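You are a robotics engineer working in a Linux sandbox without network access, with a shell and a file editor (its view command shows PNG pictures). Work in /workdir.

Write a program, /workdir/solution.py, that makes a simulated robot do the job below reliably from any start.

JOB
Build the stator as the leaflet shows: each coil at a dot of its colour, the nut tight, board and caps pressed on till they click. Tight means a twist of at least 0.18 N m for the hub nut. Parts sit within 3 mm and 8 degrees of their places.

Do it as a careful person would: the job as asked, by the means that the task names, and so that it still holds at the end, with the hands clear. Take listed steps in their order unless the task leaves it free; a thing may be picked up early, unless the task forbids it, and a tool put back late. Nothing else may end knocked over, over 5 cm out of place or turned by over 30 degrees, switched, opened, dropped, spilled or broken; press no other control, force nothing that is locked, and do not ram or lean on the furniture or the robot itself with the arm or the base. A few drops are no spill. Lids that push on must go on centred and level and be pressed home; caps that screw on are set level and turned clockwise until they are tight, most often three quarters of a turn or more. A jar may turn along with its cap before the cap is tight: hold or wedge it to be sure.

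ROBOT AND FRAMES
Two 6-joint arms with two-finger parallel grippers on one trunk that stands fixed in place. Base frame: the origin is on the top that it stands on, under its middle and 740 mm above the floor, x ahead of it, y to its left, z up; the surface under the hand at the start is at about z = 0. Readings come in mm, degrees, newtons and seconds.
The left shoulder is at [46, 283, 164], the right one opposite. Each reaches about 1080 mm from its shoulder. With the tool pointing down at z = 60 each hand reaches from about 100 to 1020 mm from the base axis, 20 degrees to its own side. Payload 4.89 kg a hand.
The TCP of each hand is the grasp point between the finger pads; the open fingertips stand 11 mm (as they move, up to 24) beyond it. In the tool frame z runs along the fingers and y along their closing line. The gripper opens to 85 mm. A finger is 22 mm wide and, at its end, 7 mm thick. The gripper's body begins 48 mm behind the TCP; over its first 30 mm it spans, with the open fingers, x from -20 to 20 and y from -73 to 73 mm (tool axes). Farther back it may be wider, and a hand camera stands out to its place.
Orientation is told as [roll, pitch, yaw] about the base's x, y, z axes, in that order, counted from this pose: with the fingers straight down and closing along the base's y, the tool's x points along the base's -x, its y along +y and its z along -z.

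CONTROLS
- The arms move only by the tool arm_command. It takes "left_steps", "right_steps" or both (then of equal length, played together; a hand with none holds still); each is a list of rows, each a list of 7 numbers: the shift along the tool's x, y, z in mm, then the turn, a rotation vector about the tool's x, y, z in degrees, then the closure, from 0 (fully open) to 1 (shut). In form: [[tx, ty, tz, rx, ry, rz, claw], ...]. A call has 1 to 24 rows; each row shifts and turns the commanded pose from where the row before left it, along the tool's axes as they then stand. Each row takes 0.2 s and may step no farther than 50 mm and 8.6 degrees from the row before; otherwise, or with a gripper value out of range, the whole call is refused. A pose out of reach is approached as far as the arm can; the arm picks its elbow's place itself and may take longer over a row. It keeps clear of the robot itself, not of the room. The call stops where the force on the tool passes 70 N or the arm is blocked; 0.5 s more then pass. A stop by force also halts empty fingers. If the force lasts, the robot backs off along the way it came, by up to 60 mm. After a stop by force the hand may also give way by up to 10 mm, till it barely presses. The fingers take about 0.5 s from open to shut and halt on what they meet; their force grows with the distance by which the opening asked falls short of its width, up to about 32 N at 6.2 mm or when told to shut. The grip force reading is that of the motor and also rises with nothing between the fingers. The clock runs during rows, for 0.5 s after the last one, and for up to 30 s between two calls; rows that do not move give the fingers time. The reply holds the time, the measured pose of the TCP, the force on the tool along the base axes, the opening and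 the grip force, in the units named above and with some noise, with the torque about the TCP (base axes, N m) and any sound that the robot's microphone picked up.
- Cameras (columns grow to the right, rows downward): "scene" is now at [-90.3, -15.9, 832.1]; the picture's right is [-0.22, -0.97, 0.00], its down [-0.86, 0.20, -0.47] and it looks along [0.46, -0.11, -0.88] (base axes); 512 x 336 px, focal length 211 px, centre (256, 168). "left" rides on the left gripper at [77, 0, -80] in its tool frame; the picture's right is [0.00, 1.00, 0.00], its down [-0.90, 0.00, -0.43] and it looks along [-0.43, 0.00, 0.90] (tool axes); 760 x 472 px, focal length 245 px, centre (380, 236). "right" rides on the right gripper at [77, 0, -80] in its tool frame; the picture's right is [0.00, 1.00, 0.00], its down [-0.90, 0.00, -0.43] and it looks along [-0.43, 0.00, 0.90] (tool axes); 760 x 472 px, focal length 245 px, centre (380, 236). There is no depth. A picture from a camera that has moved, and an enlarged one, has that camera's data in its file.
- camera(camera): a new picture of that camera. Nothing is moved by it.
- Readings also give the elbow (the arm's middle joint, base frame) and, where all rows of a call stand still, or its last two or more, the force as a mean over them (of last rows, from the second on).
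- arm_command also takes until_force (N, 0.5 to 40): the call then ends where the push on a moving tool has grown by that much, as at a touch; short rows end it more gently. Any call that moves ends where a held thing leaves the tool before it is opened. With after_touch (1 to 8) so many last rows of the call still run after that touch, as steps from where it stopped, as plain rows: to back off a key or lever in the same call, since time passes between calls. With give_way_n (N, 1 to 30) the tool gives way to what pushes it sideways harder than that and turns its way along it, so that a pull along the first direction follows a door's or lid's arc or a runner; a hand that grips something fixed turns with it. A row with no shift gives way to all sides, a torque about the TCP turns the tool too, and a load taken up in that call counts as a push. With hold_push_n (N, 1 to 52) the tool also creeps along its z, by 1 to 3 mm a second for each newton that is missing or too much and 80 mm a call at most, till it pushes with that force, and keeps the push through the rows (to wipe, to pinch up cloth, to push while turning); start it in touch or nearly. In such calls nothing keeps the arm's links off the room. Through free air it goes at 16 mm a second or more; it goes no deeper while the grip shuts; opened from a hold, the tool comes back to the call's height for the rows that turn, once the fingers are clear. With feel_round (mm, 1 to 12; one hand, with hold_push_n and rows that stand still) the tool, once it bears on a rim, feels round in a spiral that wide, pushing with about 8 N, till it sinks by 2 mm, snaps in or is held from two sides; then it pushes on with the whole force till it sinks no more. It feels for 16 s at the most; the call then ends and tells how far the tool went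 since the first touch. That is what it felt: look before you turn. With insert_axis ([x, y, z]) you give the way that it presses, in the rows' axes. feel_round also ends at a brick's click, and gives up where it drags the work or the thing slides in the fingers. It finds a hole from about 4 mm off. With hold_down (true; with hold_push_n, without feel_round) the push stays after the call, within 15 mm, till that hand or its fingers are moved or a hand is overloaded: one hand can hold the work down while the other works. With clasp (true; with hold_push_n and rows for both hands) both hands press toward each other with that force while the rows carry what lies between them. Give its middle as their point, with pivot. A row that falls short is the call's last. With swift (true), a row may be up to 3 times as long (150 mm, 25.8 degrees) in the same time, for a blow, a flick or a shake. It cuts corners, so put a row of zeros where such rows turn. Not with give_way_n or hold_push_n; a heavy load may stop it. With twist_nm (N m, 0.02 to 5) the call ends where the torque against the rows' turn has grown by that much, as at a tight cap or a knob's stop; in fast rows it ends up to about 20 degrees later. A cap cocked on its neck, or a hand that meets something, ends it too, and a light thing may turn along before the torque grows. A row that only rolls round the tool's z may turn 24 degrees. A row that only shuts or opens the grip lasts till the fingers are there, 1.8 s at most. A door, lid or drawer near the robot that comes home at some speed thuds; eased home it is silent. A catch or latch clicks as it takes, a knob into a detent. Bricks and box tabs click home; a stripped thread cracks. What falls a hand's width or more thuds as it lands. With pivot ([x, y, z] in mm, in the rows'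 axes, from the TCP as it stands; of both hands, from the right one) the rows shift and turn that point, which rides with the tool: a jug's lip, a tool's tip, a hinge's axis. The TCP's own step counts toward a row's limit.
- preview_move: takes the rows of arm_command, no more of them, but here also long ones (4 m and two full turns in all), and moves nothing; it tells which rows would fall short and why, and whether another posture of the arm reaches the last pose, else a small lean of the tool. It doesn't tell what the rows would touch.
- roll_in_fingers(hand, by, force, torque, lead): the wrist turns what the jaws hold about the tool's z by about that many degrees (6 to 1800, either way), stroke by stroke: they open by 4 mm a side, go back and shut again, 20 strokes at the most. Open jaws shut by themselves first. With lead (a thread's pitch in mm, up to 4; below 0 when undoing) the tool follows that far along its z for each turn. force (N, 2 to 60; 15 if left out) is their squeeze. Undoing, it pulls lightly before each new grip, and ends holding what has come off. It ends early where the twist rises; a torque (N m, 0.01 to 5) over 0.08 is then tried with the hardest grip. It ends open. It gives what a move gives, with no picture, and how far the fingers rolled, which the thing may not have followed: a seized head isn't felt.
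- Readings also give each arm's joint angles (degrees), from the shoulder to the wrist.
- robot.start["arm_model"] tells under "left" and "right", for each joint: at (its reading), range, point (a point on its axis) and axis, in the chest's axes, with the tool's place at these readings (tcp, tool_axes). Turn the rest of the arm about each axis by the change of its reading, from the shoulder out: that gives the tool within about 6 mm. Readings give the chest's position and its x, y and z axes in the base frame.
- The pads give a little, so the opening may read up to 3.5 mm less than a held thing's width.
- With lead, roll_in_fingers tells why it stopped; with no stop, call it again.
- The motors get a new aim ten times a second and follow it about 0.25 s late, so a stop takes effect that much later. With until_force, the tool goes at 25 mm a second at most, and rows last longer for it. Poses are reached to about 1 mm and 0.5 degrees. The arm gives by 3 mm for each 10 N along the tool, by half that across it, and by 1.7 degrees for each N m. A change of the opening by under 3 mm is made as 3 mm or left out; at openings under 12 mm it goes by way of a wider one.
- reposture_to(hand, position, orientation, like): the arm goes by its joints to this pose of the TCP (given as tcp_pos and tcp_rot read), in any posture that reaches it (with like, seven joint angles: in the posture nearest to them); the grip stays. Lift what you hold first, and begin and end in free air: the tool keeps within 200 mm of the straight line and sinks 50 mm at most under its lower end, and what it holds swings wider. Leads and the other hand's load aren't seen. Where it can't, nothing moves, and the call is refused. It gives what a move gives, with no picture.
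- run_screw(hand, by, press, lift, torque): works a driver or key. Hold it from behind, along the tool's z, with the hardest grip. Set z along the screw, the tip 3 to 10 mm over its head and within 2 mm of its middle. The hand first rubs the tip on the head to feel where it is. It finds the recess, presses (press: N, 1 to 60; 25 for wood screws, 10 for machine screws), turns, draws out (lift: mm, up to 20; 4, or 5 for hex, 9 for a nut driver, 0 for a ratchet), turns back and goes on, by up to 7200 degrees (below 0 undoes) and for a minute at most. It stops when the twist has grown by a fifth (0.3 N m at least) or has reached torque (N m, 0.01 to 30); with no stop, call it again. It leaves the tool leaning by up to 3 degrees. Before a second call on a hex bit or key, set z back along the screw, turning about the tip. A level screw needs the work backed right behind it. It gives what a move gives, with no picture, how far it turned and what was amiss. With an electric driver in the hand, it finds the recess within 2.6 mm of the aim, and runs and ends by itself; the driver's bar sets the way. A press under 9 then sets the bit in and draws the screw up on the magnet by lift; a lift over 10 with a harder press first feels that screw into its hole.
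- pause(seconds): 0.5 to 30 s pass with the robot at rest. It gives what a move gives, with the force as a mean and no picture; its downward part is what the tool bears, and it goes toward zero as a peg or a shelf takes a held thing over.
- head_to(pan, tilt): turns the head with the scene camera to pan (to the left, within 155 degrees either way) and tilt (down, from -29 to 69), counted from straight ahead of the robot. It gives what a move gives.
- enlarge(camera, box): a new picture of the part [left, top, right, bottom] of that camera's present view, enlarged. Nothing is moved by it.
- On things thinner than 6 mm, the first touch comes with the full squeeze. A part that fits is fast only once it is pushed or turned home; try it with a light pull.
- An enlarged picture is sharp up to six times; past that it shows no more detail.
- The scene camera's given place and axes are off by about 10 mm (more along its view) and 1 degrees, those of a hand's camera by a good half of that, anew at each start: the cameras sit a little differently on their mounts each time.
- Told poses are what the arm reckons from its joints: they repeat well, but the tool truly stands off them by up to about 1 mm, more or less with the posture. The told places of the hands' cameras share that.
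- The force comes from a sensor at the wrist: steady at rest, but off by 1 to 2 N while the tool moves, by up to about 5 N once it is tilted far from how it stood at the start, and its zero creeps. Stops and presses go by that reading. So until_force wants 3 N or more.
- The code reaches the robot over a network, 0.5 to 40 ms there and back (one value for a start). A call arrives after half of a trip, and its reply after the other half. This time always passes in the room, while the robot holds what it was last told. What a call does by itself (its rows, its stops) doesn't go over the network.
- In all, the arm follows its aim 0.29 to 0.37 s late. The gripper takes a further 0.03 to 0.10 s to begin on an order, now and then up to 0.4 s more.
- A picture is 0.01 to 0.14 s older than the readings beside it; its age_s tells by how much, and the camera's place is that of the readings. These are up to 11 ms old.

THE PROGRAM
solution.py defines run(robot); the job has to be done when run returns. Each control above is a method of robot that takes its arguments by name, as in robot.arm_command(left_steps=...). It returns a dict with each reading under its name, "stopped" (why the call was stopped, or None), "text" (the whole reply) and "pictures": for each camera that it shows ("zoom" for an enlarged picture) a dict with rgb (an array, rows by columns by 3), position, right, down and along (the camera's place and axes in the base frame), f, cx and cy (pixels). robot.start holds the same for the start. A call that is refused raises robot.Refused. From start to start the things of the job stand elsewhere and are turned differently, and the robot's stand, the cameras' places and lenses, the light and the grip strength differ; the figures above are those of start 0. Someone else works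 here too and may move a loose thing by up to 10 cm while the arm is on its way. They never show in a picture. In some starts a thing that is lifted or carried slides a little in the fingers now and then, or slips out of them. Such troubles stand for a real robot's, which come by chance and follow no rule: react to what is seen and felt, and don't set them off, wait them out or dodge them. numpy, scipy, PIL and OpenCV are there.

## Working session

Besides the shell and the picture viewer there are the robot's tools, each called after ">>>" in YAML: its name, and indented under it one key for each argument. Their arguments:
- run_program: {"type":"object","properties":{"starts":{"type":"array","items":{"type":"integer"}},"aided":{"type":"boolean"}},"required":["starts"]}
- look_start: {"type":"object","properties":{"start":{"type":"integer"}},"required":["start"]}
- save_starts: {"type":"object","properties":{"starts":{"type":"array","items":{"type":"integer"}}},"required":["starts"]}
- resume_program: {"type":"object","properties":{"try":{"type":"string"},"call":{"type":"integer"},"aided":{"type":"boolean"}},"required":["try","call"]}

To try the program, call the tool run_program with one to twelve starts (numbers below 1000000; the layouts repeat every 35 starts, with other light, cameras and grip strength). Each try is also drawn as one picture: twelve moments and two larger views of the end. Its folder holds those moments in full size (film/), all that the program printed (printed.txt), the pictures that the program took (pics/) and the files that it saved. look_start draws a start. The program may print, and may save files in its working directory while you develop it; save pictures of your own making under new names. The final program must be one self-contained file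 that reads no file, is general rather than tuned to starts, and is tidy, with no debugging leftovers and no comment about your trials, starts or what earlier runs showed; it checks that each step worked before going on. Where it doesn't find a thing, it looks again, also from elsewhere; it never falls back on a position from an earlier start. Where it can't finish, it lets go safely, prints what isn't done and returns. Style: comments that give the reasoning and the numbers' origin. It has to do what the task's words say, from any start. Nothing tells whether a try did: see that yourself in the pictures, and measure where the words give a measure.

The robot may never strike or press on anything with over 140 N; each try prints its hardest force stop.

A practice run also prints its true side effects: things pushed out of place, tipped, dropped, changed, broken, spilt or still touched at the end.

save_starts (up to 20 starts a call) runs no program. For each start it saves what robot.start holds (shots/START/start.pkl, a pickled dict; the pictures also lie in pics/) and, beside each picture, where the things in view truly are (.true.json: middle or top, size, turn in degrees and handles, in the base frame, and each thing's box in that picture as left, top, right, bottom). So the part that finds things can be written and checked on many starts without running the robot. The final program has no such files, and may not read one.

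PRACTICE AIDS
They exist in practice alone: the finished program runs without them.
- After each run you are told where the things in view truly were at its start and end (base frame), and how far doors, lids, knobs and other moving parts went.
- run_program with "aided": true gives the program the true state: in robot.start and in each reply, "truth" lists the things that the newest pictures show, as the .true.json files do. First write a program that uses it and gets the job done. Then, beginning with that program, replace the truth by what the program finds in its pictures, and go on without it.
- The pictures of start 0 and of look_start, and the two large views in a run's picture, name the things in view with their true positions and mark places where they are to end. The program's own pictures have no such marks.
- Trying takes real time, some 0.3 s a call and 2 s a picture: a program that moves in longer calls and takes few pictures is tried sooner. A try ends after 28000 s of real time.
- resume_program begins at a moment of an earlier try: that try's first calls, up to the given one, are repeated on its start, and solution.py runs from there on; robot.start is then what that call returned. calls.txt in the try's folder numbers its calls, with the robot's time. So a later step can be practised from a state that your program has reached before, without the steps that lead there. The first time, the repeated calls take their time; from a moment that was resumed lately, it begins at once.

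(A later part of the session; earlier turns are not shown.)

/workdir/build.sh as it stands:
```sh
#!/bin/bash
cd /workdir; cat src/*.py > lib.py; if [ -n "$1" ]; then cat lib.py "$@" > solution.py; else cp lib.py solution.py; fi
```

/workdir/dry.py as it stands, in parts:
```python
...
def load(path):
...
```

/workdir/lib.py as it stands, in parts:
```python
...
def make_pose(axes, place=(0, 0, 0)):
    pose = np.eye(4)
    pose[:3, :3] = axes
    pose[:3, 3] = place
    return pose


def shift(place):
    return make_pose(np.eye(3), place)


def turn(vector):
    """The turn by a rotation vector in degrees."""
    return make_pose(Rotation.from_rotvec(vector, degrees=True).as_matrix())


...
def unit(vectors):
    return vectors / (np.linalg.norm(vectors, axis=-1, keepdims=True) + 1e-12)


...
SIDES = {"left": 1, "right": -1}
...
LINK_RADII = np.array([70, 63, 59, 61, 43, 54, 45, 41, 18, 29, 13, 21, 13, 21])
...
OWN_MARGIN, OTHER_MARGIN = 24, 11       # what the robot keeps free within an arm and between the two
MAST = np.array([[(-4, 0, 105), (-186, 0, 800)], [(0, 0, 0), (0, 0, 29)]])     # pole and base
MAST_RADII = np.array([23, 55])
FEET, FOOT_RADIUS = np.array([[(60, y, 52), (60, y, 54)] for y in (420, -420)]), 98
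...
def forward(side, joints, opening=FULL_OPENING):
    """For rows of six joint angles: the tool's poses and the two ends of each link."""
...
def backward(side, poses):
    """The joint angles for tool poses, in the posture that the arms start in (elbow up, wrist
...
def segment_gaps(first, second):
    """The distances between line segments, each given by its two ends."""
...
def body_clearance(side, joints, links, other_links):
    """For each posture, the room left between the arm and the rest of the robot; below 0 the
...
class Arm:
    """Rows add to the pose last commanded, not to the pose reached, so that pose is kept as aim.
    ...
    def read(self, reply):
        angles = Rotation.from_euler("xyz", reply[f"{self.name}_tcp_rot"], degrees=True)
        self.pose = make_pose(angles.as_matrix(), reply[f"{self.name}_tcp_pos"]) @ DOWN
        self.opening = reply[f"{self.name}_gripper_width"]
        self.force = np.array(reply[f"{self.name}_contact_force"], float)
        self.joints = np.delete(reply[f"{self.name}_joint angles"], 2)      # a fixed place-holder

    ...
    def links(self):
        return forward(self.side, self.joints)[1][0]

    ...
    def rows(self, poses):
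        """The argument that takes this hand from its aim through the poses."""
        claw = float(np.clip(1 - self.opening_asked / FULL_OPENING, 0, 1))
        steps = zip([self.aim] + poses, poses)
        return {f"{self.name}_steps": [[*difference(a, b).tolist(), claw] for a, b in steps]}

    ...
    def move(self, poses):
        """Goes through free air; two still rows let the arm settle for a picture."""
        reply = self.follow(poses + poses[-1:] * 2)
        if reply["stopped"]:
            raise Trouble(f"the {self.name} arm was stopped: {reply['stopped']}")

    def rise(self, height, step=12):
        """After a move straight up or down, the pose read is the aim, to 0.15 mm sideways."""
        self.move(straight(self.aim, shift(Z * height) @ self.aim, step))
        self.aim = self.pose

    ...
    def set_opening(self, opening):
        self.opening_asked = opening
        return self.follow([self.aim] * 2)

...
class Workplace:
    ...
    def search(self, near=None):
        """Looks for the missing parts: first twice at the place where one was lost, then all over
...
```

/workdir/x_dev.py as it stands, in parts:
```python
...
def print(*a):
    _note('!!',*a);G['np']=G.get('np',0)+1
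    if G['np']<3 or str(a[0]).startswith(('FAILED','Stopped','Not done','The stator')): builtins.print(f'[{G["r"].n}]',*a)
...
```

>>> run_program:
  starts: [1050,1051,1052,1053,1054,1055,1056,1057,1058,1059,1060,1064]
  aided: false

```text
start 1050: the program ran to its end; ended at 1394 s after 546 calls; force stops 0; side effects: none; picture: runs/034_start1050/film.png
truly, at the start (base frame, mm): yellow coil segment middle [163.0, 179.0, 28.0], turned -178.0 degrees; yellow coil segment middle [309.0, -330.0, 28.0], turned -177.0 degrees; green coil segment middle [243.0, 116.0, 28.0], turned -175.0 degrees; green coil segment middle [236.0, -402.0, 28.0], turned 179.0 degrees; blue coil segment middle [175.0, 40.0, 28.0], turned -172.0 degrees; blue coil segment middle [311.0, -470.0, 28.0], turned -178.0 degrees; yellow coil segment middle [249.0, 46.0, 28.0], turned -176.0 degrees; green coil segment middle [237.0, 185.0, 28.0], turned -173.0 degrees; green coil segment middle [235.0, -332.0, 28.0], turned -179.0 degrees; blue coil segment middle [169.0, 109.0, 28.0], turned -177.0 degrees; blue coil segment middle [310.0, -400.0, 28.0], turned -176.0 degrees; terminal plate middle [401.0, 38.0, 7.0], turned 14.0 degrees; hall board middle [487.0, -138.0, 7.0], turned -28.0 degrees; yellow terminal cap middle [519.0, -428.0, 7.0], turned 63.0 degrees; green terminal cap middle [508.0, -251.0, 11.0], turned -66.0 degrees; blue terminal cap middle [390.0, -359.0, 7.0], turned 99.0 degrees
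truly, at the end (base frame, mm): yellow coil segment middle [411.0, -142.0, 61.0], turned 0.0 degrees; yellow coil segment middle [289.0, -139.0, 61.0], turned 179.0 degrees; green coil segment middle [318.0, -192.0, 61.0], turned -122.0 degrees; green coil segment middle [352.0, -78.0, 61.0], turned 89.0 degrees; blue coil segment middle [379.0, -194.0, 61.0], turned -62.0 degrees; blue coil segment middle [298.0, -108.0, 61.0], turned 149.0 degrees; yellow coil segment middle [296.0, -169.0, 61.0], turned -151.0 degrees; yellow coil segment middle [404.0, -111.0, 61.0], turned 28.0 degrees; green coil segment middle [349.0, -202.0, 61.0], turned -91.0 degrees; green coil segment middle [382.0, -87.0, 61.0], turned 58.0 degrees; blue coil segment middle [321.0, -86.0, 61.0], turned 119.0 degrees; blue coil segment middle [403.0, -172.0, 61.0], turned -32.0 degrees; terminal plate middle [351.0, -140.0, 80.0], turned 179.0 degrees; brass spacer middle [350.0, -140.0, 93.0], turned 176.0 degrees; hall board middle [382.0, -141.0, 83.0], turned 179.0 degrees; yellow terminal cap middle [330.0, -110.0, 87.0], turned -107.0 degrees
The stator is built.

start 1051: the program ran to its end; ended at 1022 s after 449 calls; force stops 0; side effects: seg nut is still touched; picture: runs/034_start1051/film.png
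truly, at the start (base frame, mm): yellow coil segment middle [316.0, -374.0, 28.0], turned 11.0 degrees; yellow coil segment middle [215.0, 147.0, 28.0], turned -14.0 degrees; green coil segment middle [305.0, 194.0, 28.0], turned -18.0 degrees; blue coil segment middle [282.0, -238.0, 28.0], turned 17.0 degrees; blue coil segment middle [253.0, 281.0, 28.0], turned -15.0 degrees; yellow coil segment middle [210.0, -256.0, 28.0], turned 13.0 degrees; yellow coil segment middle [324.0, 262.0, 28.0], turned -19.0 degrees; green coil segment middle [244.0, -392.0, 28.0], turned 16.0 degrees; green coil segment middle [286.0, 127.0, 28.0], turned -16.0 degrees; blue coil segment middle [299.0, -306.0, 28.0], turned 12.0 degrees; blue coil segment middle [234.0, 214.0, 28.0], turned -13.0 degrees; terminal plate middle [47.0, -255.0, 7.0], turned 17.0 degrees; brass spacer middle [-91.0, 211.0, 6.0], turned 157.0 degrees; hall board middle [-53.0, -377.0, 7.0], turned 52.0 degrees; yellow terminal cap middle [34.0, 227.0, 7.0], turned -99.0 degrees; green terminal cap middle [49.0, 157.0, 7.0], turned 151.0 degrees
truly, at the end (base frame, mm): yellow coil segment middle [88.0, -60.0, 61.0], turned -180.0 degrees; yellow coil segment middle [203.0, -29.0, 61.0], turned 29.0 degrees; green coil segment middle [119.0, -113.0, 61.0], turned -120.0 degrees; blue coil segment middle [204.0, -91.0, 61.0], turned -30.0 degrees; yellow coil segment middle [97.0, -91.0, 61.0], turned -151.0 degrees; green coil segment middle [180.0, -7.0, 61.0], turned 61.0 degrees; blue coil segment middle [96.0, -28.0, 61.0], turned 150.0 degrees; terminal plate middle [150.0, -59.0, 80.0], turned 0.0 degrees; brass spacer middle [150.0, -60.0, 93.0], turned -174.0 degrees; yellow terminal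 cap middle [34.0, 227.0, 7.0], turned -99.0 degrees; green terminal cap middle [49.0, 157.0, 7.0], turned 151.0 degrees; blue terminal cap middle [8.0, 90.0, 7.0], turned -172.0 degrees; hub nut middle [-11.0, 332.0, 28.0], turned -5.0 degrees; segment tray middle [271.0, 204.0, 9.0], turned 74.0 degrees; stator hub middle [150.0, -60.0, 63.0], turned 0.0 degrees; leaflet middle [-176.0, -72.0, 133.0], turned 89.0 degrees
the blue coil at dot 6 stops 3 mm above its seat
the fingers shut to 15 mm on the nut
the nut has left the fingers
the right arm ended 91 mm short of its aim
the right arm ended 50 mm short of its aim
the right arm ended 50 mm short of its aim
the right arm ended 50 mm short of its aim
the right arm ended 50 mm short of its aim
the right arm ended 50 mm short of its aim
the right arm ended 50 mm short of its aim
the right arm ended 50 mm short of its aim
the right arm ended 50 mm short of its aim
the right arm ended 50 mm short of its aim
the right arm ended 50 mm short of its aim
the right arm ended 50 mm short of its aim
the right arm ended 50 mm short of its aim
the right arm ended 50 mm short of its aim
the right arm ended 50 mm short of its aim
the right arm ended 50 mm short of its aim
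the right arm ended 50 mm short of its aim
the right arm ended 50 mm short of its aim
the right arm ended 50 mm short of its aim
the right arm ended 50 mm short of its aim
the right arm ended 50 mm short of its aim
the right arm ended 50 mm short of its aim
the right arm ended 50 mm short of its aim
the right arm ended 50 mm short of its aim
the right arm ended 50 mm short of its aim
the right arm ended 50 mm short of its aim
Stopped: the nut could not be put in
the right arm ended 50 mm short of its aim
the right arm ended 50 mm short of its aim
the right arm ended 50 mm short of its aim
the right arm ended 50 mm short of its aim
Not done: nut, hall board, blue cap, green cap, yellow cap

start 1052: the program ran to its end; ended at 1544 s after 589 calls; force stops 0; side effects: none; picture: runs/034_start1052/film.png
truly, at the start (base frame, mm): yellow coil segment middle [178.0, 186.0, 28.0], turned 179.0 degrees; yellow coil segment middle [332.0, -312.0, 28.0], turned 169.0 degrees; green coil segment middle [254.0, 118.0, 28.0], turned -178.0 degrees; green coil segment middle [244.0, -364.0, 28.0], turned 165.0 degrees; blue coil segment middle [182.0, 46.0, 28.0], turned -175.0 degrees; blue coil segment middle [300.0, -448.0, 28.0], turned 168.0 degrees; yellow coil segment middle [256.0, 48.0, 28.0], turned -179.0 degrees; yellow coil segment middle [228.0, -432.0, 28.0], turned 164.0 degrees; green coil segment middle [252.0, 188.0, 28.0], turned -176.0 degrees; green coil segment middle [259.0, -295.0, 28.0], turned 167.0 degrees; blue coil segment middle [180.0, 116.0, 28.0], turned 180.0 degrees; blue coil segment middle [316.0, -380.0, 28.0], turned 170.0 degrees; terminal plate middle [422.0, 109.0, 7.0], turned -149.0 degrees; brass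 spacer middle [351.0, -537.0, 6.0], turned 93.0 degrees; hall board middle [495.0, 252.0, 7.0], turned -130.0 degrees; yellow terminal cap middle [424.0, -367.0, 7.0], turned -4.0 degrees
truly, at the end (base frame, mm): yellow coil segment middle [411.0, -140.0, 61.0], turned 0.0 degrees; yellow coil segment middle [288.0, -140.0, 61.0], turned 180.0 degrees; green coil segment middle [319.0, -193.0, 61.0], turned -120.0 degrees; green coil segment middle [350.0, -78.0, 61.0], turned 89.0 degrees; blue coil segment middle [381.0, -193.0, 61.0], turned -60.0 degrees; blue coil segment middle [296.0, -110.0, 61.0], turned 151.0 degrees; yellow coil segment middle [296.0, -171.0, 61.0], turned -151.0 degrees; yellow coil segment middle [403.0, -110.0, 61.0], turned 30.0 degrees; green coil segment middle [350.0, -202.0, 61.0], turned -92.0 degrees; green coil segment middle [381.0, -87.0, 61.0], turned 60.0 degrees; blue coil segment middle [320.0, -87.0, 61.0], turned 120.0 degrees; blue coil segment middle [403.0, -170.0, 61.0], turned -30.0 degrees; terminal plate middle [350.0, -140.0, 80.0], turned -180.0 degrees; brass spacer middle [350.0, -140.0, 93.0], turned 168.0 degrees; hall board middle [381.0, -140.0, 83.0], turned -180.0 degrees; yellow terminal cap middle [329.0, -110.0, 87.0], turned -89.0 degrees
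the fingers shut to 6 mm on the green cap
The stator is built.

start 1053: the program ran to its end; ended at 1472 s after 582 calls; force stops 0; side effects: none; picture: runs/034_start1053/film.png
truly, at the start (base frame, mm): yellow coil segment middle [278.0, -241.0, 28.0], turned -175.0 degrees; green coil segment middle [298.0, 230.0, 28.0], turned 177.0 degrees; green coil segment middle [209.0, -315.0, 28.0], turned -179.0 degrees; blue coil segment middle [220.0, 164.0, 28.0], turned -180.0 degrees; blue coil segment middle [286.0, -381.0, 28.0], turned -176.0 degrees; yellow coil segment middle [294.0, 160.0, 28.0], turned 176.0 degrees; yellow coil segment middle [213.0, -385.0, 28.0], turned -180.0 degrees; green coil segment middle [301.0, 300.0, 28.0], turned 179.0 degrees; green coil segment middle [205.0, -245.0, 28.0], turned -177.0 degrees; blue coil segment middle [224.0, 234.0, 28.0], turned 175.0 degrees; blue coil segment middle [282.0, -311.0, 28.0], turned -174.0 degrees; terminal plate middle [446.0, 163.0, 7.0], turned 176.0 degrees; brass spacer middle [490.0, -305.0, 6.0], turned 109.0 degrees; hall board middle [459.0, 371.0, 7.0], turned 117.0 degrees; yellow terminal cap middle [366.0, -165.0, 7.0], turned 27.0 degrees; green terminal cap middle [432.0, -176.0, 7.0], turned 162.0 degrees
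truly, at the end (base frame, mm): yellow coil segment middle [411.0, -41.0, 61.0], turned -1.0 degrees; yellow coil segment middle [289.0, -38.0, 61.0], turned 179.0 degrees; green coil segment middle [382.0, 12.0, 61.0], turned 59.0 degrees; green coil segment middle [349.0, -101.0, 61.0], turned -91.0 degrees; blue coil segment middle [380.0, -94.0, 61.0], turned -61.0 degrees; blue coil segment middle [320.0, 13.0, 61.0], turned 119.0 degrees; yellow coil segment middle [296.0, -69.0, 61.0], turned -152.0 degrees; yellow coil segment middle [404.0, -11.0, 61.0], turned 28.0 degrees; green coil segment middle [351.0, 22.0, 61.0], turned 89.0 degrees; green coil segment middle [318.0, -93.0, 61.0], turned -121.0 degrees; blue coil segment middle [298.0, -8.0, 61.0], turned 149.0 degrees; blue coil segment middle [403.0, -71.0, 61.0], turned -31.0 degrees; terminal plate middle [350.0, -40.0, 80.0], turned 179.0 degrees; brass spacer middle [350.0, -40.0, 93.0], turned 108.0 degrees; hall board middle [381.0, -41.0, 83.0], turned 179.0 degrees; yellow terminal cap middle [330.0, -10.0, 87.0], turned -65.0 degrees
the fingers shut to 6 mm on the yellow cap
The stator is built.

start 1054: the program ran to its end; ended at 1622 s after 609 calls; force stops 0; side effects: none; picture: runs/034_start1054/film.png
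truly, at the start (base frame, mm): yellow coil segment middle [236.0, 313.0, 28.0], turned 156.0 degrees; yellow coil segment middle [330.0, -211.0, 28.0], turned -174.0 degrees; green coil segment middle [281.0, 222.0, 28.0], turned 159.0 degrees; green coil segment middle [262.0, -287.0, 28.0], turned -178.0 degrees; blue coil segment middle [186.0, 183.0, 28.0], turned 162.0 degrees; blue coil segment middle [341.0, -351.0, 28.0], turned -175.0 degrees; yellow coil segment middle [256.0, 156.0, 28.0], turned 158.0 degrees; yellow coil segment middle [267.0, -357.0, 28.0], turned -179.0 degrees; green coil segment middle [306.0, 287.0, 28.0], turned 161.0 degrees; green coil segment middle [256.0, -217.0, 28.0], turned -176.0 degrees; blue coil segment middle [211.0, 248.0, 28.0], turned 157.0 degrees; blue coil segment middle [336.0, -281.0, 28.0], turned -173.0 degrees; terminal plate middle [478.0, 139.0, 7.0], turned -167.0 degrees; hall board middle [513.0, 240.0, 7.0], turned -103.0 degrees; yellow terminal cap middle [421.0, -336.0, 7.0], turned 40.0 degrees; green terminal cap middle [415.0, -266.0, 7.0], turned 3.0 degrees
truly, at the end (base frame, mm): yellow coil segment middle [412.0, -40.0, 61.0], turned 0.0 degrees; yellow coil segment middle [289.0, -40.0, 61.0], turned 180.0 degrees; green coil segment middle [381.0, 13.0, 61.0], turned 60.0 degrees; green coil segment middle [351.0, -101.0, 61.0], turned -90.0 degrees; blue coil segment middle [380.0, -93.0, 61.0], turned -61.0 degrees; blue coil segment middle [319.0, 14.0, 61.0], turned 121.0 degrees; yellow coil segment middle [297.0, -71.0, 61.0], turned -150.0 degrees; yellow coil segment middle [403.0, -9.0, 61.0], turned 30.0 degrees; green coil segment middle [350.0, 21.0, 61.0], turned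 90.0 degrees; green coil segment middle [319.0, -93.0, 61.0], turned -120.0 degrees; blue coil segment middle [297.0, -9.0, 61.0], turned 150.0 degrees; blue coil segment middle [403.0, -71.0, 61.0], turned -30.0 degrees; terminal plate middle [350.0, -40.0, 80.0], turned 180.0 degrees; brass spacer middle [351.0, -40.0, 93.0], turned -130.0 degrees; hall board middle [381.0, -40.0, 83.0], turned 179.0 degrees; yellow terminal cap middle [330.0, -10.0, 87.0], turned -38.0 degrees
the fingers shut to 15 mm on the nut
The stator is built.

start 1055: the program ran to its end; ended at 1535 s after 579 calls; force stops 0; side effects: none; picture: runs/034_start1055/film.png
truly, at the start (base frame, mm): yellow coil segment middle [322.0, 290.0, 28.0], turned 154.0 degrees; yellow coil segment middle [287.0, -241.0, 28.0], turned -168.0 degrees; green coil segment middle [363.0, 197.0, 28.0], turned 157.0 degrees; green coil segment middle [226.0, -323.0, 28.0], turned -172.0 degrees; blue coil segment middle [267.0, 161.0, 28.0], turned 160.0 degrees; blue coil segment middle [311.0, -379.0, 28.0], turned -169.0 degrees; yellow coil segment middle [335.0, 132.0, 28.0], turned 156.0 degrees; yellow coil segment middle [238.0, -392.0, 28.0], turned -173.0 degrees; green coil segment middle [390.0, 261.0, 28.0], turned 159.0 degrees; green coil segment middle [214.0, -254.0, 28.0], turned -170.0 degrees; blue coil segment middle [295.0, 226.0, 28.0], turned 155.0 degrees; blue coil segment middle [299.0, -310.0, 28.0], turned -167.0 degrees; terminal plate middle [527.0, 267.0, 7.0], turned -71.0 degrees; brass spacer middle [481.0, -128.0, 6.0], turned 42.0 degrees; hall board middle [499.0, 57.0, 7.0], turned -95.0 degrees; yellow terminal cap middle [529.0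, -193.0, 7.0], turned -130.0 degrees
truly, at the end (base frame, mm): yellow coil segment middle [411.0, -41.0, 61.0], turned -1.0 degrees; yellow coil segment middle [289.0, -38.0, 61.0], turned 179.0 degrees; green coil segment middle [382.0, 12.0, 61.0], turned 59.0 degrees; green coil segment middle [348.0, -101.0, 61.0], turned -91.0 degrees; blue coil segment middle [379.0, -94.0, 61.0], turned -62.0 degrees; blue coil segment middle [297.0, -8.0, 61.0], turned 149.0 degrees; yellow coil segment middle [296.0, -70.0, 61.0], turned -149.0 degrees; yellow coil segment middle [404.0, -10.0, 61.0], turned 29.0 degrees; green coil segment middle [351.0, 21.0, 61.0], turned 88.0 degrees; green coil segment middle [318.0, -92.0, 61.0], turned -121.0 degrees; blue coil segment middle [321.0, 14.0, 61.0], turned 118.0 degrees; blue coil segment middle [403.0, -72.0, 61.0], turned -32.0 degrees; terminal plate middle [350.0, -40.0, 80.0], turned 179.0 degrees; brass spacer middle [350.0, -40.0, 93.0], turned 39.0 degrees; hall board middle [381.0, -41.0, 83.0], turned 179.0 degrees; yellow terminal cap middle [330.0, -10.0, 87.0], turned 135.0 degrees
The stator is built.

start 1056: the program ran to its end; ended at 1478 s after 589 calls; force stops 0; side effects: none; picture: runs/034_start1056/film.png
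truly, at the start (base frame, mm): yellow coil segment middle [265.0, 288.0, 28.0], turned 162.0 degrees; yellow coil segment middle [315.0, -245.0, 28.0], turned 173.0 degrees; green coil segment middle [319.0, 201.0, 28.0], turned 165.0 degrees; green coil segment middle [231.0, -303.0, 28.0], turned 169.0 degrees; blue coil segment middle [229.0, 152.0, 28.0], turned 168.0 degrees; blue coil segment middle [294.0, -383.0, 28.0], turned 172.0 degrees; yellow coil segment middle [301.0, 133.0, 28.0], turned 164.0 degrees; yellow coil segment middle [220.0, -372.0, 28.0], turned 168.0 degrees; green coil segment middle [337.0, 269.0, 28.0], turned 167.0 degrees; green coil segment middle [242.0, -234.0, 28.0], turned 171.0 degrees; blue coil segment middle [247.0, 220.0, 28.0], turned 163.0 degrees; blue coil segment middle [305.0, -314.0, 28.0], turned 174.0 degrees; terminal plate middle [483.0, 138.0, 7.0], turned -164.0 degrees; brass spacer middle [486.0, 31.0, 6.0], turned -124.0 degrees; hall board middle [498.0, 262.0, 7.0], turned 165.0 degrees; yellow terminal cap middle [488.0, -314.0, 7.0], turned -88.0 degrees
truly, at the end (base frame, mm): yellow coil segment middle [411.0, -40.0, 61.0], turned 0.0 degrees; yellow coil segment middle [289.0, -40.0, 61.0], turned -180.0 degrees; green coil segment middle [351.0, 21.0, 61.0], turned 90.0 degrees; green coil segment middle [349.0, -101.0, 61.0], turned -90.0 degrees; blue coil segment middle [381.0, -94.0, 61.0], turned -60.0 degrees; blue coil segment middle [320.0, 14.0, 61.0], turned 119.0 degrees; yellow coil segment middle [296.0, -71.0, 61.0], turned -150.0 degrees; yellow coil segment middle [403.0, -10.0, 61.0], turned 30.0 degrees; green coil segment middle [381.0, 13.0, 61.0], turned 60.0 degrees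; green coil segment middle [319.0, -93.0, 61.0], turned -120.0 degrees; blue coil segment middle [297.0, -9.0, 61.0], turned 150.0 degrees; blue coil segment middle [403.0, -72.0, 61.0], turned -30.0 degrees; terminal plate middle [350.0, -40.0, 80.0], turned 180.0 degrees; brass spacer middle [350.0, -40.0, 93.0], turned -140.0 degrees; hall board middle [381.0, -40.0, 83.0], turned 179.0 degrees; yellow terminal cap middle [329.0, -11.0, 87.0], turned 123.0 degrees
the green coil has left the fingers
the nut has left the fingers
The stator is built.

start 1057: the program ran to its end; ended at 1600 s after 603 calls; force stops 0; side effects: none; picture: runs/034_start1057/film.png
truly, at the start (base frame, mm): yellow coil segment middle [237.0, 381.0, 28.0], turned 169.0 degrees; yellow coil segment middle [303.0, -142.0, 28.0], turned 161.0 degrees; green coil segment middle [301.0, 302.0, 28.0], turned 172.0 degrees; green coil segment middle [208.0, -181.0, 28.0], turned 157.0 degrees; blue coil segment middle [217.0, 243.0, 28.0], turned 175.0 degrees; blue coil segment middle [252.0, -273.0, 28.0], turned 160.0 degrees; yellow coil segment middle [291.0, 232.0, 28.0], turned 171.0 degrees; yellow coil segment middle [183.0, -246.0, 28.0], turned 156.0 degrees; green coil segment middle [311.0, 371.0, 28.0], turned 174.0 degrees; green coil segment middle [234.0, -115.0, 28.0], turned 159.0 degrees; blue coil segment middle [227.0, 312.0, 28.0], turned 170.0 degrees; blue coil segment middle [277.0, -207.0, 28.0], turned 162.0 degrees; terminal plate middle [483.0, 198.0, 7.0], turned 158.0 degrees; brass spacer middle [490.0, -1.0, 6.0], turned 177.0 degrees; hall board middle [530.0, 327.0, 7.0], turned 151.0 degrees; yellow terminal cap middle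 [409.0, -232.0, 7.0], turned -92.0 degrees
truly, at the end (base frame, mm): yellow coil segment middle [411.0, 60.0, 61.0], turned 0.0 degrees; yellow coil segment middle [289.0, 60.0, 61.0], turned 180.0 degrees; green coil segment middle [381.0, 113.0, 61.0], turned 59.0 degrees; green coil segment middle [350.0, -2.0, 61.0], turned -90.0 degrees; blue coil segment middle [320.0, 113.0, 61.0], turned 120.0 degrees; blue coil segment middle [403.0, 29.0, 61.0], turned -30.0 degrees; yellow coil segment middle [297.0, 29.0, 61.0], turned -150.0 degrees; yellow coil segment middle [403.0, 91.0, 61.0], turned 30.0 degrees; green coil segment middle [350.0, 121.0, 61.0], turned 90.0 degrees; green coil segment middle [319.0, 7.0, 61.0], turned -120.0 degrees; blue coil segment middle [297.0, 91.0, 61.0], turned 150.0 degrees; blue coil segment middle [381.0, 7.0, 61.0], turned -60.0 degrees; terminal plate middle [350.0, 60.0, 80.0], turned 180.0 degrees; brass spacer middle [350.0, 60.0, 93.0], turned -168.0 degrees; hall board middle [381.0, 60.0, 83.0], turned 180.0 degrees; yellow terminal cap middle [330.0, 90.0, 87.0], turned 21.0 degrees
the green coil has left the fingers
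the nut has left the fingers
the yellow cap has left the fingers
The stator is built.

start 1058: the program ran to its end; ended at 1682 s after 643 calls; force stops 0; side effects: none; picture: runs/034_start1058/film.png
truly, at the start (base frame, mm): yellow coil segment middle [151.0, 192.0, 28.0], turned -173.0 degrees; yellow coil segment middle [251.0, -290.0, 28.0], turned -149.0 degrees; green coil segment middle [235.0, 136.0, 28.0], turned -170.0 degrees; green coil segment middle [220.0, -387.0, 28.0], turned -153.0 degrees; blue coil segment middle [175.0, 54.0, 28.0], turned -167.0 degrees; blue coil segment middle [319.0, -413.0, 28.0], turned -150.0 degrees; yellow coil segment middle [247.0, 67.0, 28.0], turned -171.0 degrees; yellow coil segment middle [254.0, -449.0, 28.0], turned -154.0 degrees; green coil segment middle [223.0, 205.0, 28.0], turned -168.0 degrees; green coil segment middle [186.0, -326.0, 28.0], turned -151.0 degrees; blue coil segment middle [163.0, 123.0, 28.0], turned -172.0 degrees; blue coil segment middle [285.0, -351.0, 28.0], turned -148.0 degrees; terminal plate middle [416.0, 99.0, 7.0], turned -20.0 degrees; brass spacer middle [237.0, -178.0, 6.0], turned -156.0 degrees; hall board middle [401.0, 219.0, 7.0], turned -46.0 degrees; yellow terminal cap middle [477.0, -282.0, 7.0], turned -94.0 degrees
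truly, at the end (base frame, mm): yellow coil segment middle [296.0, -119.0, 61.0], turned -152.0 degrees; yellow coil segment middle [411.0, -92.0, 61.0], turned -2.0 degrees; green coil segment middle [318.0, -142.0, 61.0], turned -121.0 degrees; green coil segment middle [382.0, -37.0, 61.0], turned 59.0 degrees; blue coil segment middle [380.0, -144.0, 61.0], turned -61.0 degrees; blue coil segment middle [298.0, -58.0, 61.0], turned 149.0 degrees; yellow coil segment middle [289.0, -88.0, 61.0], turned 179.0 degrees; yellow coil segment middle [404.0, -61.0, 61.0], turned 28.0 degrees; green coil segment middle [348.0, -151.0, 61.0], turned -91.0 degrees; green coil segment middle [352.0, -29.0, 61.0], turned 89.0 degrees; blue coil segment middle [321.0, -36.0, 61.0], turned 119.0 degrees; blue coil segment middle [402.0, -122.0, 61.0], turned -31.0 degrees; terminal plate middle [350.0, -90.0, 80.0], turned 179.0 degrees; brass spacer middle [350.0, -90.0, 93.0], turned -143.0 degrees; hall board middle [381.0, -90.0, 83.0], turned 179.0 degrees; yellow terminal cap middle [330.0, -60.0, 87.0], turned 86.0 degrees
the yellow coil has left the fingers
the yellow coil has left the fingers
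the blue cap has left the fingers
the blue cap has left the fingers
The stator is built.

start 1059: the program ran to its end; ended at 1526 s after 608 calls; force stops 0; side effects: none; picture: runs/034_start1059/film.png
truly, at the start (base frame, mm): yellow coil segment middle [247.0, 387.0, 28.0], turned 156.0 degrees; yellow coil segment middle [212.0, -68.0, 28.0], turned -157.0 degrees; green coil segment middle [291.0, 295.0, 28.0], turned 159.0 degrees; green coil segment middle [168.0, -160.0, 28.0], turned -161.0 degrees; blue coil segment middle [196.0, 257.0, 28.0], turned 162.0 degrees; blue coil segment middle [262.0, -198.0, 28.0], turned -158.0 degrees; yellow coil segment middle [265.0, 230.0, 28.0], turned 158.0 degrees; yellow coil segment middle [193.0, -225.0, 28.0], turned -162.0 degrees; green coil segment middle [316.0, 360.0, 28.0], turned 161.0 degrees; green coil segment middle [143.0, -94.0, 28.0], turned -159.0 degrees; blue coil segment middle [222.0, 322.0, 28.0], turned 157.0 degrees; blue coil segment middle [237.0, -133.0, 28.0], turned -156.0 degrees; terminal plate middle [516.0, 408.0, 7.0], turned 170.0 degrees; brass spacer middle [442.0, 186.0, 6.0], turned 83.0 degrees; hall board middle [420.0, 232.0, 7.0], turned 97.0 degrees; yellow terminal cap middle [479.0, -198.0, 7.0], turned -165.0 degrees
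truly, at the end (base frame, mm): yellow coil segment middle [296.0, 30.0, 61.0], turned -151.0 degrees; yellow coil segment middle [289.0, 62.0, 61.0], turned 178.0 degrees; green coil segment middle [318.0, 7.0, 61.0], turned -122.0 degrees; green coil segment middle [383.0, 112.0, 61.0], turned 58.0 degrees; blue coil segment middle [321.0, 114.0, 61.0], turned 119.0 degrees; blue coil segment middle [403.0, 27.0, 61.0], turned -32.0 degrees; yellow coil segment middle [412.0, 58.0, 61.0], turned -2.0 degrees; yellow coil segment middle [404.0, 89.0, 61.0], turned 28.0 degrees; green coil segment middle [351.0, 121.0, 61.0], turned 88.0 degrees; green coil segment middle [349.0, -2.0, 61.0], turned -92.0 degrees; blue coil segment middle [298.0, 92.0, 61.0], turned 148.0 degrees; blue coil segment middle [380.0, 6.0, 61.0], turned -61.0 degrees; terminal plate middle [350.0, 60.0, 80.0], turned 179.0 degrees; brass spacer middle [350.0, 60.0, 93.0], turned 67.0 degrees; hall board middle [381.0, 59.0, 83.0], turned 179.0 degrees; yellow terminal cap middle [330.0, 89.0, 87.0], turned -100.0 degrees
the yellow coil has left the fingers
the terminal plate has left the fingers
the spacer has left the fingers
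The stator is built.

start 1060: the program ran to its end; ended at 1626 s after 641 calls; force stops 0; side effects: none; picture: runs/034_start1060/film.png
truly, at the start (base frame, mm): yellow coil segment middle [281.0, -283.0, 28.0], turned 10.0 degrees; yellow coil segment middle [278.0, 189.0, 28.0], turned 33.0 degrees; green coil segment middle [193.0, -232.0, 28.0], turned 13.0 degrees; green coil segment middle [305.0, 287.0, 28.0], turned 29.0 degrees; blue coil segment middle [250.0, -147.0, 28.0], turned 16.0 degrees; yellow coil segment middle [178.0, -163.0, 28.0], turned 12.0 degrees; yellow coil segment middle [268.0, 347.0, 28.0], turned 28.0 degrees; green coil segment middle [341.0, 227.0, 28.0], turned 31.0 degrees; blue coil segment middle [265.0, -215.0, 28.0], turned 11.0 degrees; blue coil segment middle [242.0, 249.0, 28.0], turned 34.0 degrees; terminal plate middle [16.0, -147.0, 7.0], turned -11.0 degrees; hall board middle [-53.0, -253.0, 7.0], turned -110.0 degrees; segment tray middle [275.0, 269.0, 9.0], turned 121.0 degrees
truly, at the end (base frame, mm): yellow coil segment middle [89.0, 41.0, 61.0], turned 179.0 degrees; yellow coil segment middle [211.0, 38.0, 61.0], turned -2.0 degrees; green coil segment middle [182.0, 92.0, 61.0], turned 59.0 degrees; green coil segment middle [148.0, -21.0, 61.0], turned -91.0 degrees; blue coil segment middle [121.0, 94.0, 61.0], turned 118.0 degrees; blue coil segment middle [179.0, -14.0, 61.0], turned -62.0 degrees; yellow coil segment middle [204.0, 69.0, 61.0], turned 28.0 degrees; yellow coil segment middle [96.0, 11.0, 61.0], turned -151.0 degrees; green coil segment middle [118.0, -12.0, 61.0], turned -121.0 degrees; green coil segment middle [151.0, 101.0, 61.0], turned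 89.0 degrees; blue coil segment middle [203.0, 8.0, 61.0], turned -31.0 degrees; blue coil segment middle [97.0, 72.0, 61.0], turned 149.0 degrees; terminal plate middle [150.0, 40.0, 80.0], turned -1.0 degrees; brass spacer middle [150.0, 40.0, 93.0], turned -164.0 degrees; hall board middle [119.0, 41.0, 83.0], turned -1.0 degrees; yellow terminal cap middle [171.0, 10.0, 87.0], turned 93.0 degrees
the green coil has left the fingers
the blue coil at dot 6 stops 2 mm above its seat
the yellow cap is not at [350.  80.  12.]
The stator is built.

start 1064: the program ran to its end; ended at 1423 s after 573 calls; force stops 0; side effects: none; picture: runs/034_start1064/film.png
truly, at the start (base frame, mm): yellow coil segment middle [270.0, -292.0, 28.0], turned -28.0 degrees; yellow coil segment middle [298.0, 178.0, 28.0], turned 21.0 degrees; green coil segment middle [233.0, -197.0, 28.0], turned -25.0 degrees; green coil segment middle [344.0, 268.0, 28.0], turned 17.0 degrees; blue coil segment middle [330.0, -166.0, 28.0], turned -22.0 degrees; blue coil segment middle [251.0, 310.0, 28.0], turned 20.0 degrees; yellow coil segment middle [263.0, -134.0, 28.0], turned -26.0 degrees; yellow coil segment middle [321.0, 334.0, 28.0], turned 16.0 degrees; green coil segment middle [203.0, -260.0, 28.0], turned -23.0 degrees; green coil segment middle [368.0, 202.0, 28.0], turned 19.0 degrees; blue coil segment middle [300.0, -229.0, 28.0], turned -27.0 degrees; blue coil segment middle [275.0, 244.0, 28.0], turned 22.0 degrees; terminal plate middle [44.0, -154.0, 7.0], turned 11.0 degrees; hall board middle [84.0, -300.0, 7.0], turned 61.0 degrees; green terminal cap middle [31.0, 136.0, 7.0], turned 70.0 degrees; hub nut middle [11.0, 203.0, 6.0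], turned -141.0 degrees
truly, at the end (base frame, mm): yellow coil segment middle [96.0, 10.0, 61.0], turned -149.0 degrees; yellow coil segment middle [203.0, 70.0, 61.0], turned 29.0 degrees; green coil segment middle [181.0, 93.0, 61.0], turned 61.0 degrees; green coil segment middle [119.0, -13.0, 61.0], turned -120.0 degrees; blue coil segment middle [119.0, 94.0, 61.0], turned 121.0 degrees; blue coil segment middle [203.0, 8.0, 61.0], turned -30.0 degrees; yellow coil segment middle [89.0, 40.0, 61.0], turned 180.0 degrees; yellow coil segment middle [211.0, 40.0, 61.0], turned 0.0 degrees; green coil segment middle [149.0, -21.0, 61.0], turned -90.0 degrees; green coil segment middle [150.0, 101.0, 61.0], turned 90.0 degrees; blue coil segment middle [180.0, -14.0, 61.0], turned -60.0 degrees; blue coil segment middle [98.0, 72.0, 61.0], turned 149.0 degrees; terminal plate middle [150.0, 40.0, 80.0], turned -1.0 degrees; brass spacer middle [150.0, 40.0, 93.0], turned 75.0 degrees; hall board middle [119.0, 41.0, 83.0], turned -1.0 degrees; yellow terminal cap middle [170.0, 11.0, 87.0], turned -21.0 degrees
The stator is built.
```

View /workdir/runs/034_start1051/film.png

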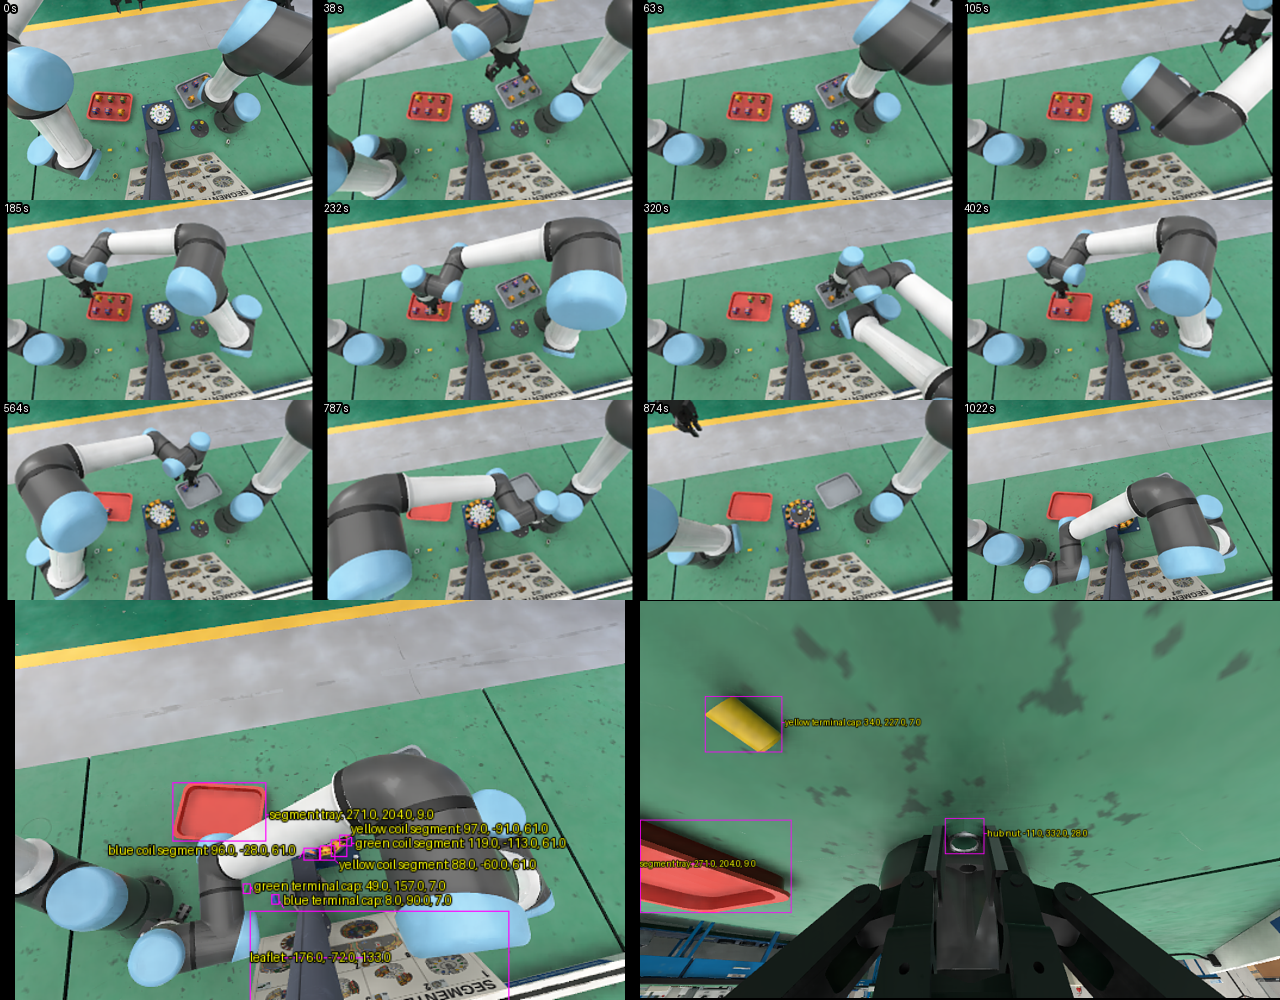

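```bash
cd /workdir; ls runs/034_start1051 runs/034_start1051/film; ls runs/034_start1051/pics | tail -30; sed -n '395,425p' runs/034_start1051/calls.txt | cut -c1-400
```

```text
runs/034_start1051:
calls.txt
film
film.png
pics
printed.txt
solution.py

runs/034_start1051/film:
00_0s.png
01_38s.png
02_63s.png
03_105s.png
04_185s.png
05_232s.png
06_320s.png
07_402s.png
08_564s.png
09_787s.png
10_874s.png
11_1022s.png
384_zoom.json
384_zoom.png
394_zoom.json
394_zoom.png
395_zoom.json
395_zoom.png
403_zoom.json
403_zoom.png
406_zoom.json
406_zoom.png
416_zoom.json
416_zoom.png
417_zoom.json
417_zoom.png
424_zoom.json
424_zoom.png
432_zoom.json
432_zoom.png
443_zoom.json
443_zoom.png
446_zoom.json
446_zoom.png
457_zoom.json
457_zoom.png
459_zoom.json
459_zoom.png
462_zoom.json
462_zoom.png
465_zoom.json
465_zoom.png
395 930.9 s enlarge
396 932.3 s preview_move
397 934.0 s arm_command
398 935.8 s arm_command
399 937.5 s arm_command
400 941.8 s arm_command
401 942.9 s arm_command
402 944.2 s arm_command
403 946.2 s arm_command
404 949.1 s arm_command
405 954.5 s arm_command
406 954.5 s enlarge
407 960.3 s arm_command
408 960.3 s enlarge
409 966.0 s arm_command
410 968.3 s arm_command
411 968.3 s enlarge
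412 981.1 s arm_command
413 981.1 s enlarge
414 982.7 s preview_move
415 984.6 s arm_command
416 986.4 s arm_command
417 990.7 s arm_command
418 991.8 s arm_command
419 993.1 s arm_command
420 994.3 s arm_command
421 995.2 s arm_command
422 996.2 s arm_command
423 997.1 s arm_command
424 998.0 s arm_command
425 999.0 s arm_command
```

```bash
cd /workdir; cat > x_probe.py <<'E'


def run(robot):
    import pickle
    np.set_printoptions(suppress=True,precision=1,linewidth=200)
    print(robot.start['text'][:1500])
    arms=[]
    for name in SIDES:
        a=Arm.__new__(Arm);a.robot,a.name,a.side=robot,name,SIDES[name];a.read(robot.start);a.aim=a.pose;a.opening_asked=15;a.hold=None;a.heard='';arms.append(a)
    l,a=arms
    pickle.dump([(x.pose,x.joints,x.opening) for x in arms],open('st.pkl','wb'))
    for nm,T in [('up5',shift(Z*5)),('up20',shift(Z*20)),('up50',shift(Z*50)),('dn',shift(Z*-10)),('+x',shift(X*15)),('-x',shift(X*-15)),('+y',shift(Y*15)),('-y',shift(Y*-15))]:
        print(nm,robot.preview_move(**a.rows([T@a.pose]))['text'][:330])
E
./build.sh x_probe.py
```

```text
(no output)
```

>>> resume_program:
  try: "034_start1051"
  call: 420

```text
start 1051: the program ran to its end; ended at 995 s after 8 calls; force stops 0; side effects: seg nut is still touched; picture: runs/035_start1051/film.png
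truly, at the start (base frame, mm): yellow coil segment middle [316.0, -374.0, 28.0], turned 11.0 degrees; yellow coil segment middle [215.0, 147.0, 28.0], turned -14.0 degrees; green coil segment middle [305.0, 194.0, 28.0], turned -18.0 degrees; blue coil segment middle [282.0, -238.0, 28.0], turned 17.0 degrees; blue coil segment middle [253.0, 281.0, 28.0], turned -15.0 degrees; yellow coil segment middle [210.0, -256.0, 28.0], turned 13.0 degrees; yellow coil segment middle [324.0, 262.0, 28.0], turned -19.0 degrees; green coil segment middle [244.0, -392.0, 28.0], turned 16.0 degrees; green coil segment middle [286.0, 127.0, 28.0], turned -16.0 degrees; blue coil segment middle [299.0, -306.0, 28.0], turned 12.0 degrees; blue coil segment middle [234.0, 214.0, 28.0], turned -13.0 degrees; terminal plate middle [47.0, -255.0, 7.0], turned 17.0 degrees; brass spacer middle [-91.0, 211.0, 6.0], turned 157.0 degrees; hall board middle [-53.0, -377.0, 7.0], turned 52.0 degrees; yellow terminal cap middle [34.0, 227.0, 7.0], turned -99.0 degrees; green terminal cap middle [49.0, 157.0, 7.0], turned 151.0 degrees
truly, at the end (base frame, mm): yellow coil segment middle [88.0, -60.0, 61.0], turned -180.0 degrees; green coil segment middle [119.0, -113.0, 61.0], turned -120.0 degrees; yellow coil segment middle [97.0, -91.0, 61.0], turned -151.0 degrees; yellow coil segment middle [211.0, -60.0, 61.0], turned 0.0 degrees; blue coil segment middle [96.0, -28.0, 61.0], turned 150.0 degrees; yellow terminal cap middle [34.0, 227.0, 7.0], turned -99.0 degrees; green terminal cap middle [49.0, 157.0, 7.0], turned 151.0 degrees; blue terminal cap middle [8.0, 90.0, 7.0], turned -172.0 degrees; hub nut middle [-11.0, 332.0, 28.0], turned -5.0 degrees; segment tray middle [271.0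, 204.0, 9.0], turned 74.0 degrees; leaflet middle [-176.0, -72.0, 133.0], turned 89.0 degrees
clock: 994.3
left_tcp_pos: [-227.6, 741.9, 422.6]
left_tcp_rot: [0.2, 0.0, 149.6]
left_contact_force: [0.3, 0.9, -0.1]
left_moment: [-0.16, 0.05, 0.0]
left_gripper_width: 31.0
left_grasp_force: 0.0
left_joint angles: [-149.7, -9.8, 0.0, 87.7, 77.9, 90.2, -0.2]
left_elbow: [126.0, 389.0, 583.1]
right_tcp_pos: [-16.6, 324.8, 50.7]
right_tcp_rot: [0.1, -22.1, 54.8]
right_contact_force: [0.0, 1.1, 0.4]
right_moment: [-0.12, 0.02, -0.02]
right_gripper_width: 22.0
right_grasp_force: 23.7
right_joint angles: [89.5, 39.6, 0.0, 89.7, 147.7, 102.3, 32.7]
right_elbow: [55.1, -148.8, 492.1]
right hand out of reach, approached as far as the arm can: row 2 (row 2: the arm would meet the robot's body; short by 6.0 mm and 0.0 degrees)
right joints allow a turn about the tool's z of: [30.0, 0.0]
chest position: [-0.1, -0.1, 164.1]
chest axes: [[1.0, 0.0, 0.0], [0.0, 1.0, 0.0], [0.0, 0.0, 1.0]]
head pan, tilt: [-12.1, 67.9]
up5 right hand would fall short: row 1 (row 1: the arm would meet the robot's body; short by 5.0 mm and 0.0 degrees; another posture of the arm reaches the last pose)
up20 right hand would fall short: row 1 (row 1: the arm would meet the robot's body; short by 20.0 mm and 0.0 degrees; another posture of the arm reaches the last pose)
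up50 right hand would fall short: row 1 (row 1: the arm would meet the robot's body; short by 50.0 mm and 0.0 degrees; another posture of the arm reaches the last pose)
dn every row is in reach
+x right hand would fall short: row 1 (row 1: the arm would meet the robot's body; short by 15.0 mm and 0.0 degrees; no clear posture reaches the last pose from here)
-x every row is in reach
+y right hand would fall short: row 1 (row 1: the arm would meet the robot's body; short by 15.0 mm and 0.0 degrees; no clear posture reaches the last pose from here)
-y every row is in reach
```

```bash
cd /workdir; export OMP_NUM_THREADS=1; python - <<'E'
from lib import *
import pickle
np.set_printoptions(suppress=True,precision=1,linewidth=200)
(lp,lj,lo),(p,j,o)=pickle.load(open('runs/035_start1051/st.pkl','rb'))
other=forward(1,lj)[1][0]
for op in (22,35):
  for dz in range(-24,100,8):
    T=shift(Z*dz)@p;q=backward(-1,T);links=forward(-1,q,op)[1]
    feet=segment_gaps(links[:,4:,None],FEET)-LINK_RADII[4:,None]-FOOT_RADIUS
    fixed=np.concatenate([MAST,other]);radii=np.r_[MAST_RADII,LINK_RADII+OTHER_MARGIN]
    rest=segment_gaps(links[:,1:,None],fixed)-LINK_RADII[1:,None]-radii
    print(op,dz,body_clearance(-1,q,links,other),feet.min().round(1),np.unravel_index(feet.argmin(),feet.shape)[1]+4,rest.min().round(1),np.add(np.unravel_index(rest.argmin(),rest.shape),(0,1,0)))
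E
cat runs/034_start1051/pics/394_zoom.json; ls runs/034_start1051/pics | wc -l
```

```text
22 -24 [12.6] 12.6 12 30.5 [0 9 2]
22 -16 [10.7] 10.7 12 30.5 [0 9 2]
22 -8 [9.3] 9.3 12 30.5 [0 9 2]
22 0 [8.4] 8.4 12 30.5 [0 9 2]
22 8 [8.1] 8.1 12 30.5 [0 9 2]
22 16 [8.2] 8.2 12 30.5 [0 9 2]
22 24 [8.8] 8.8 12 30.6 [0 9 2]
22 32 [9.9] 9.9 12 31.2 [0 9 2]
22 40 [11.6] 11.6 12 32.2 [0 9 2]
22 48 [13.7] 13.7 12 33.1 [ 0 12  2]
22 56 [16.3] 16.3 12 33.1 [ 0 12  2]
22 64 [19.4] 19.4 12 33.1 [ 0 12  2]
22 72 [22.8] 22.8 12 33.1 [ 0 12  2]
22 80 [26.6] 26.6 12 33.1 [ 0 12  2]
22 88 [30.8] 30.8 12 33.1 [ 0 12  2]
22 96 [33.1] 35.3 12 33.1 [ 0 12  2]
35 -24 [13.3] 13.3 12 30.5 [0 9 2]
35 -16 [11.5] 11.5 12 30.5 [0 9 2]
35 -8 [10.2] 10.2 12 30.5 [0 9 2]
35 0 [9.4] 9.4 12 30.5 [0 9 2]
35 8 [9.1] 9.1 12 30.5 [0 9 2]
35 16 [9.3] 9.3 12 30.5 [0 9 2]
35 24 [9.9] 9.9 12 30.6 [0 9 2]
35 32 [11.1] 11.1 12 31.2 [0 9 2]
35 40 [12.8] 12.8 12 32.2 [0 9 2]
35 48 [15.] 15.0 12 33.7 [0 9 2]
35 56 [17.6] 17.6 12 34.1 [ 0 12  2]
35 64 [20.7] 20.7 12 34.1 [ 0 12  2]
35 72 [24.2] 24.2 12 34.1 [ 0 12  2]
35 80 [28.] 28.0 12 34.1 [ 0 12  2]
35 88 [32.2] 32.2 12 34.1 [ 0 12  2]
35 96 [34.1] 36.7 12 34.1 [ 0 12  2]
{"position": [136.8, -61.4, 238.0], "right": [0.0009, -1.0, -0.0064], "down": [-0.9029, -0.0035, 0.4298], "along": [-0.4298, 0.0054, -0.9029], "f": 525.4, "cx": 368.2, "cy": 156.6, "age_s": 0.037}198
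```

```bash
cd /workdir; cat > x_probe.py <<'E'


def run(robot):
    import pickle,re
    arms=[]
    for name in SIDES:
        a=Arm.__new__(Arm);a.robot,a.name,a.side=robot,name,SIDES[name];a.read(robot.start);a.aim=a.pose;a.opening_asked=15;a.hold=None;a.heard='';arms.append(a)
    l,a=arms;out=[];P=a.pose.copy()
    way=unit(np.array([60,420,0])-P[:3,3]*[1,1,0])
    def sweep(tag):
        for dz in (-25,0,25,50,75,100):
          for lean in (0,22,44):
            for yaw in (0,-45,-90):
                T=make_pose((P@turn(Y*(lean-22)*SG)@turn(Z*yaw))[:3,:3],P[:3,3]+Z*dz)
                A=shift(-way*90)@T;B=shift(way*60)@T
                t=robot.preview_move(**a.rows([shift(-way*90)@a.pose,A,B]))['text']
                m=re.search(r'fall short: row (\d).*?short by ([\d.]+) mm',t)
                if m and m.group(1)=='3': out.append((tag,a.opening,dz,lean,yaw,shift(-way*float(m.group(2)))@B))
    SG=1 if (P@turn(Y*-22))[2,2]<-0.99 else -1
    sweep('held')
    a.move([shift(-way*40)@P,shift(-way*40-Z*21)@P]);a.set_opening(35);a.rise(50)
    a.set_opening(22);sweep('empty22');a.set_opening(35);sweep('empty35');a.set_opening(80);sweep('empty80')
    pickle.dump((l.joints,out),open('st.pkl','wb'))
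E
./build.sh x_probe.py
```

```text
(no output)
```

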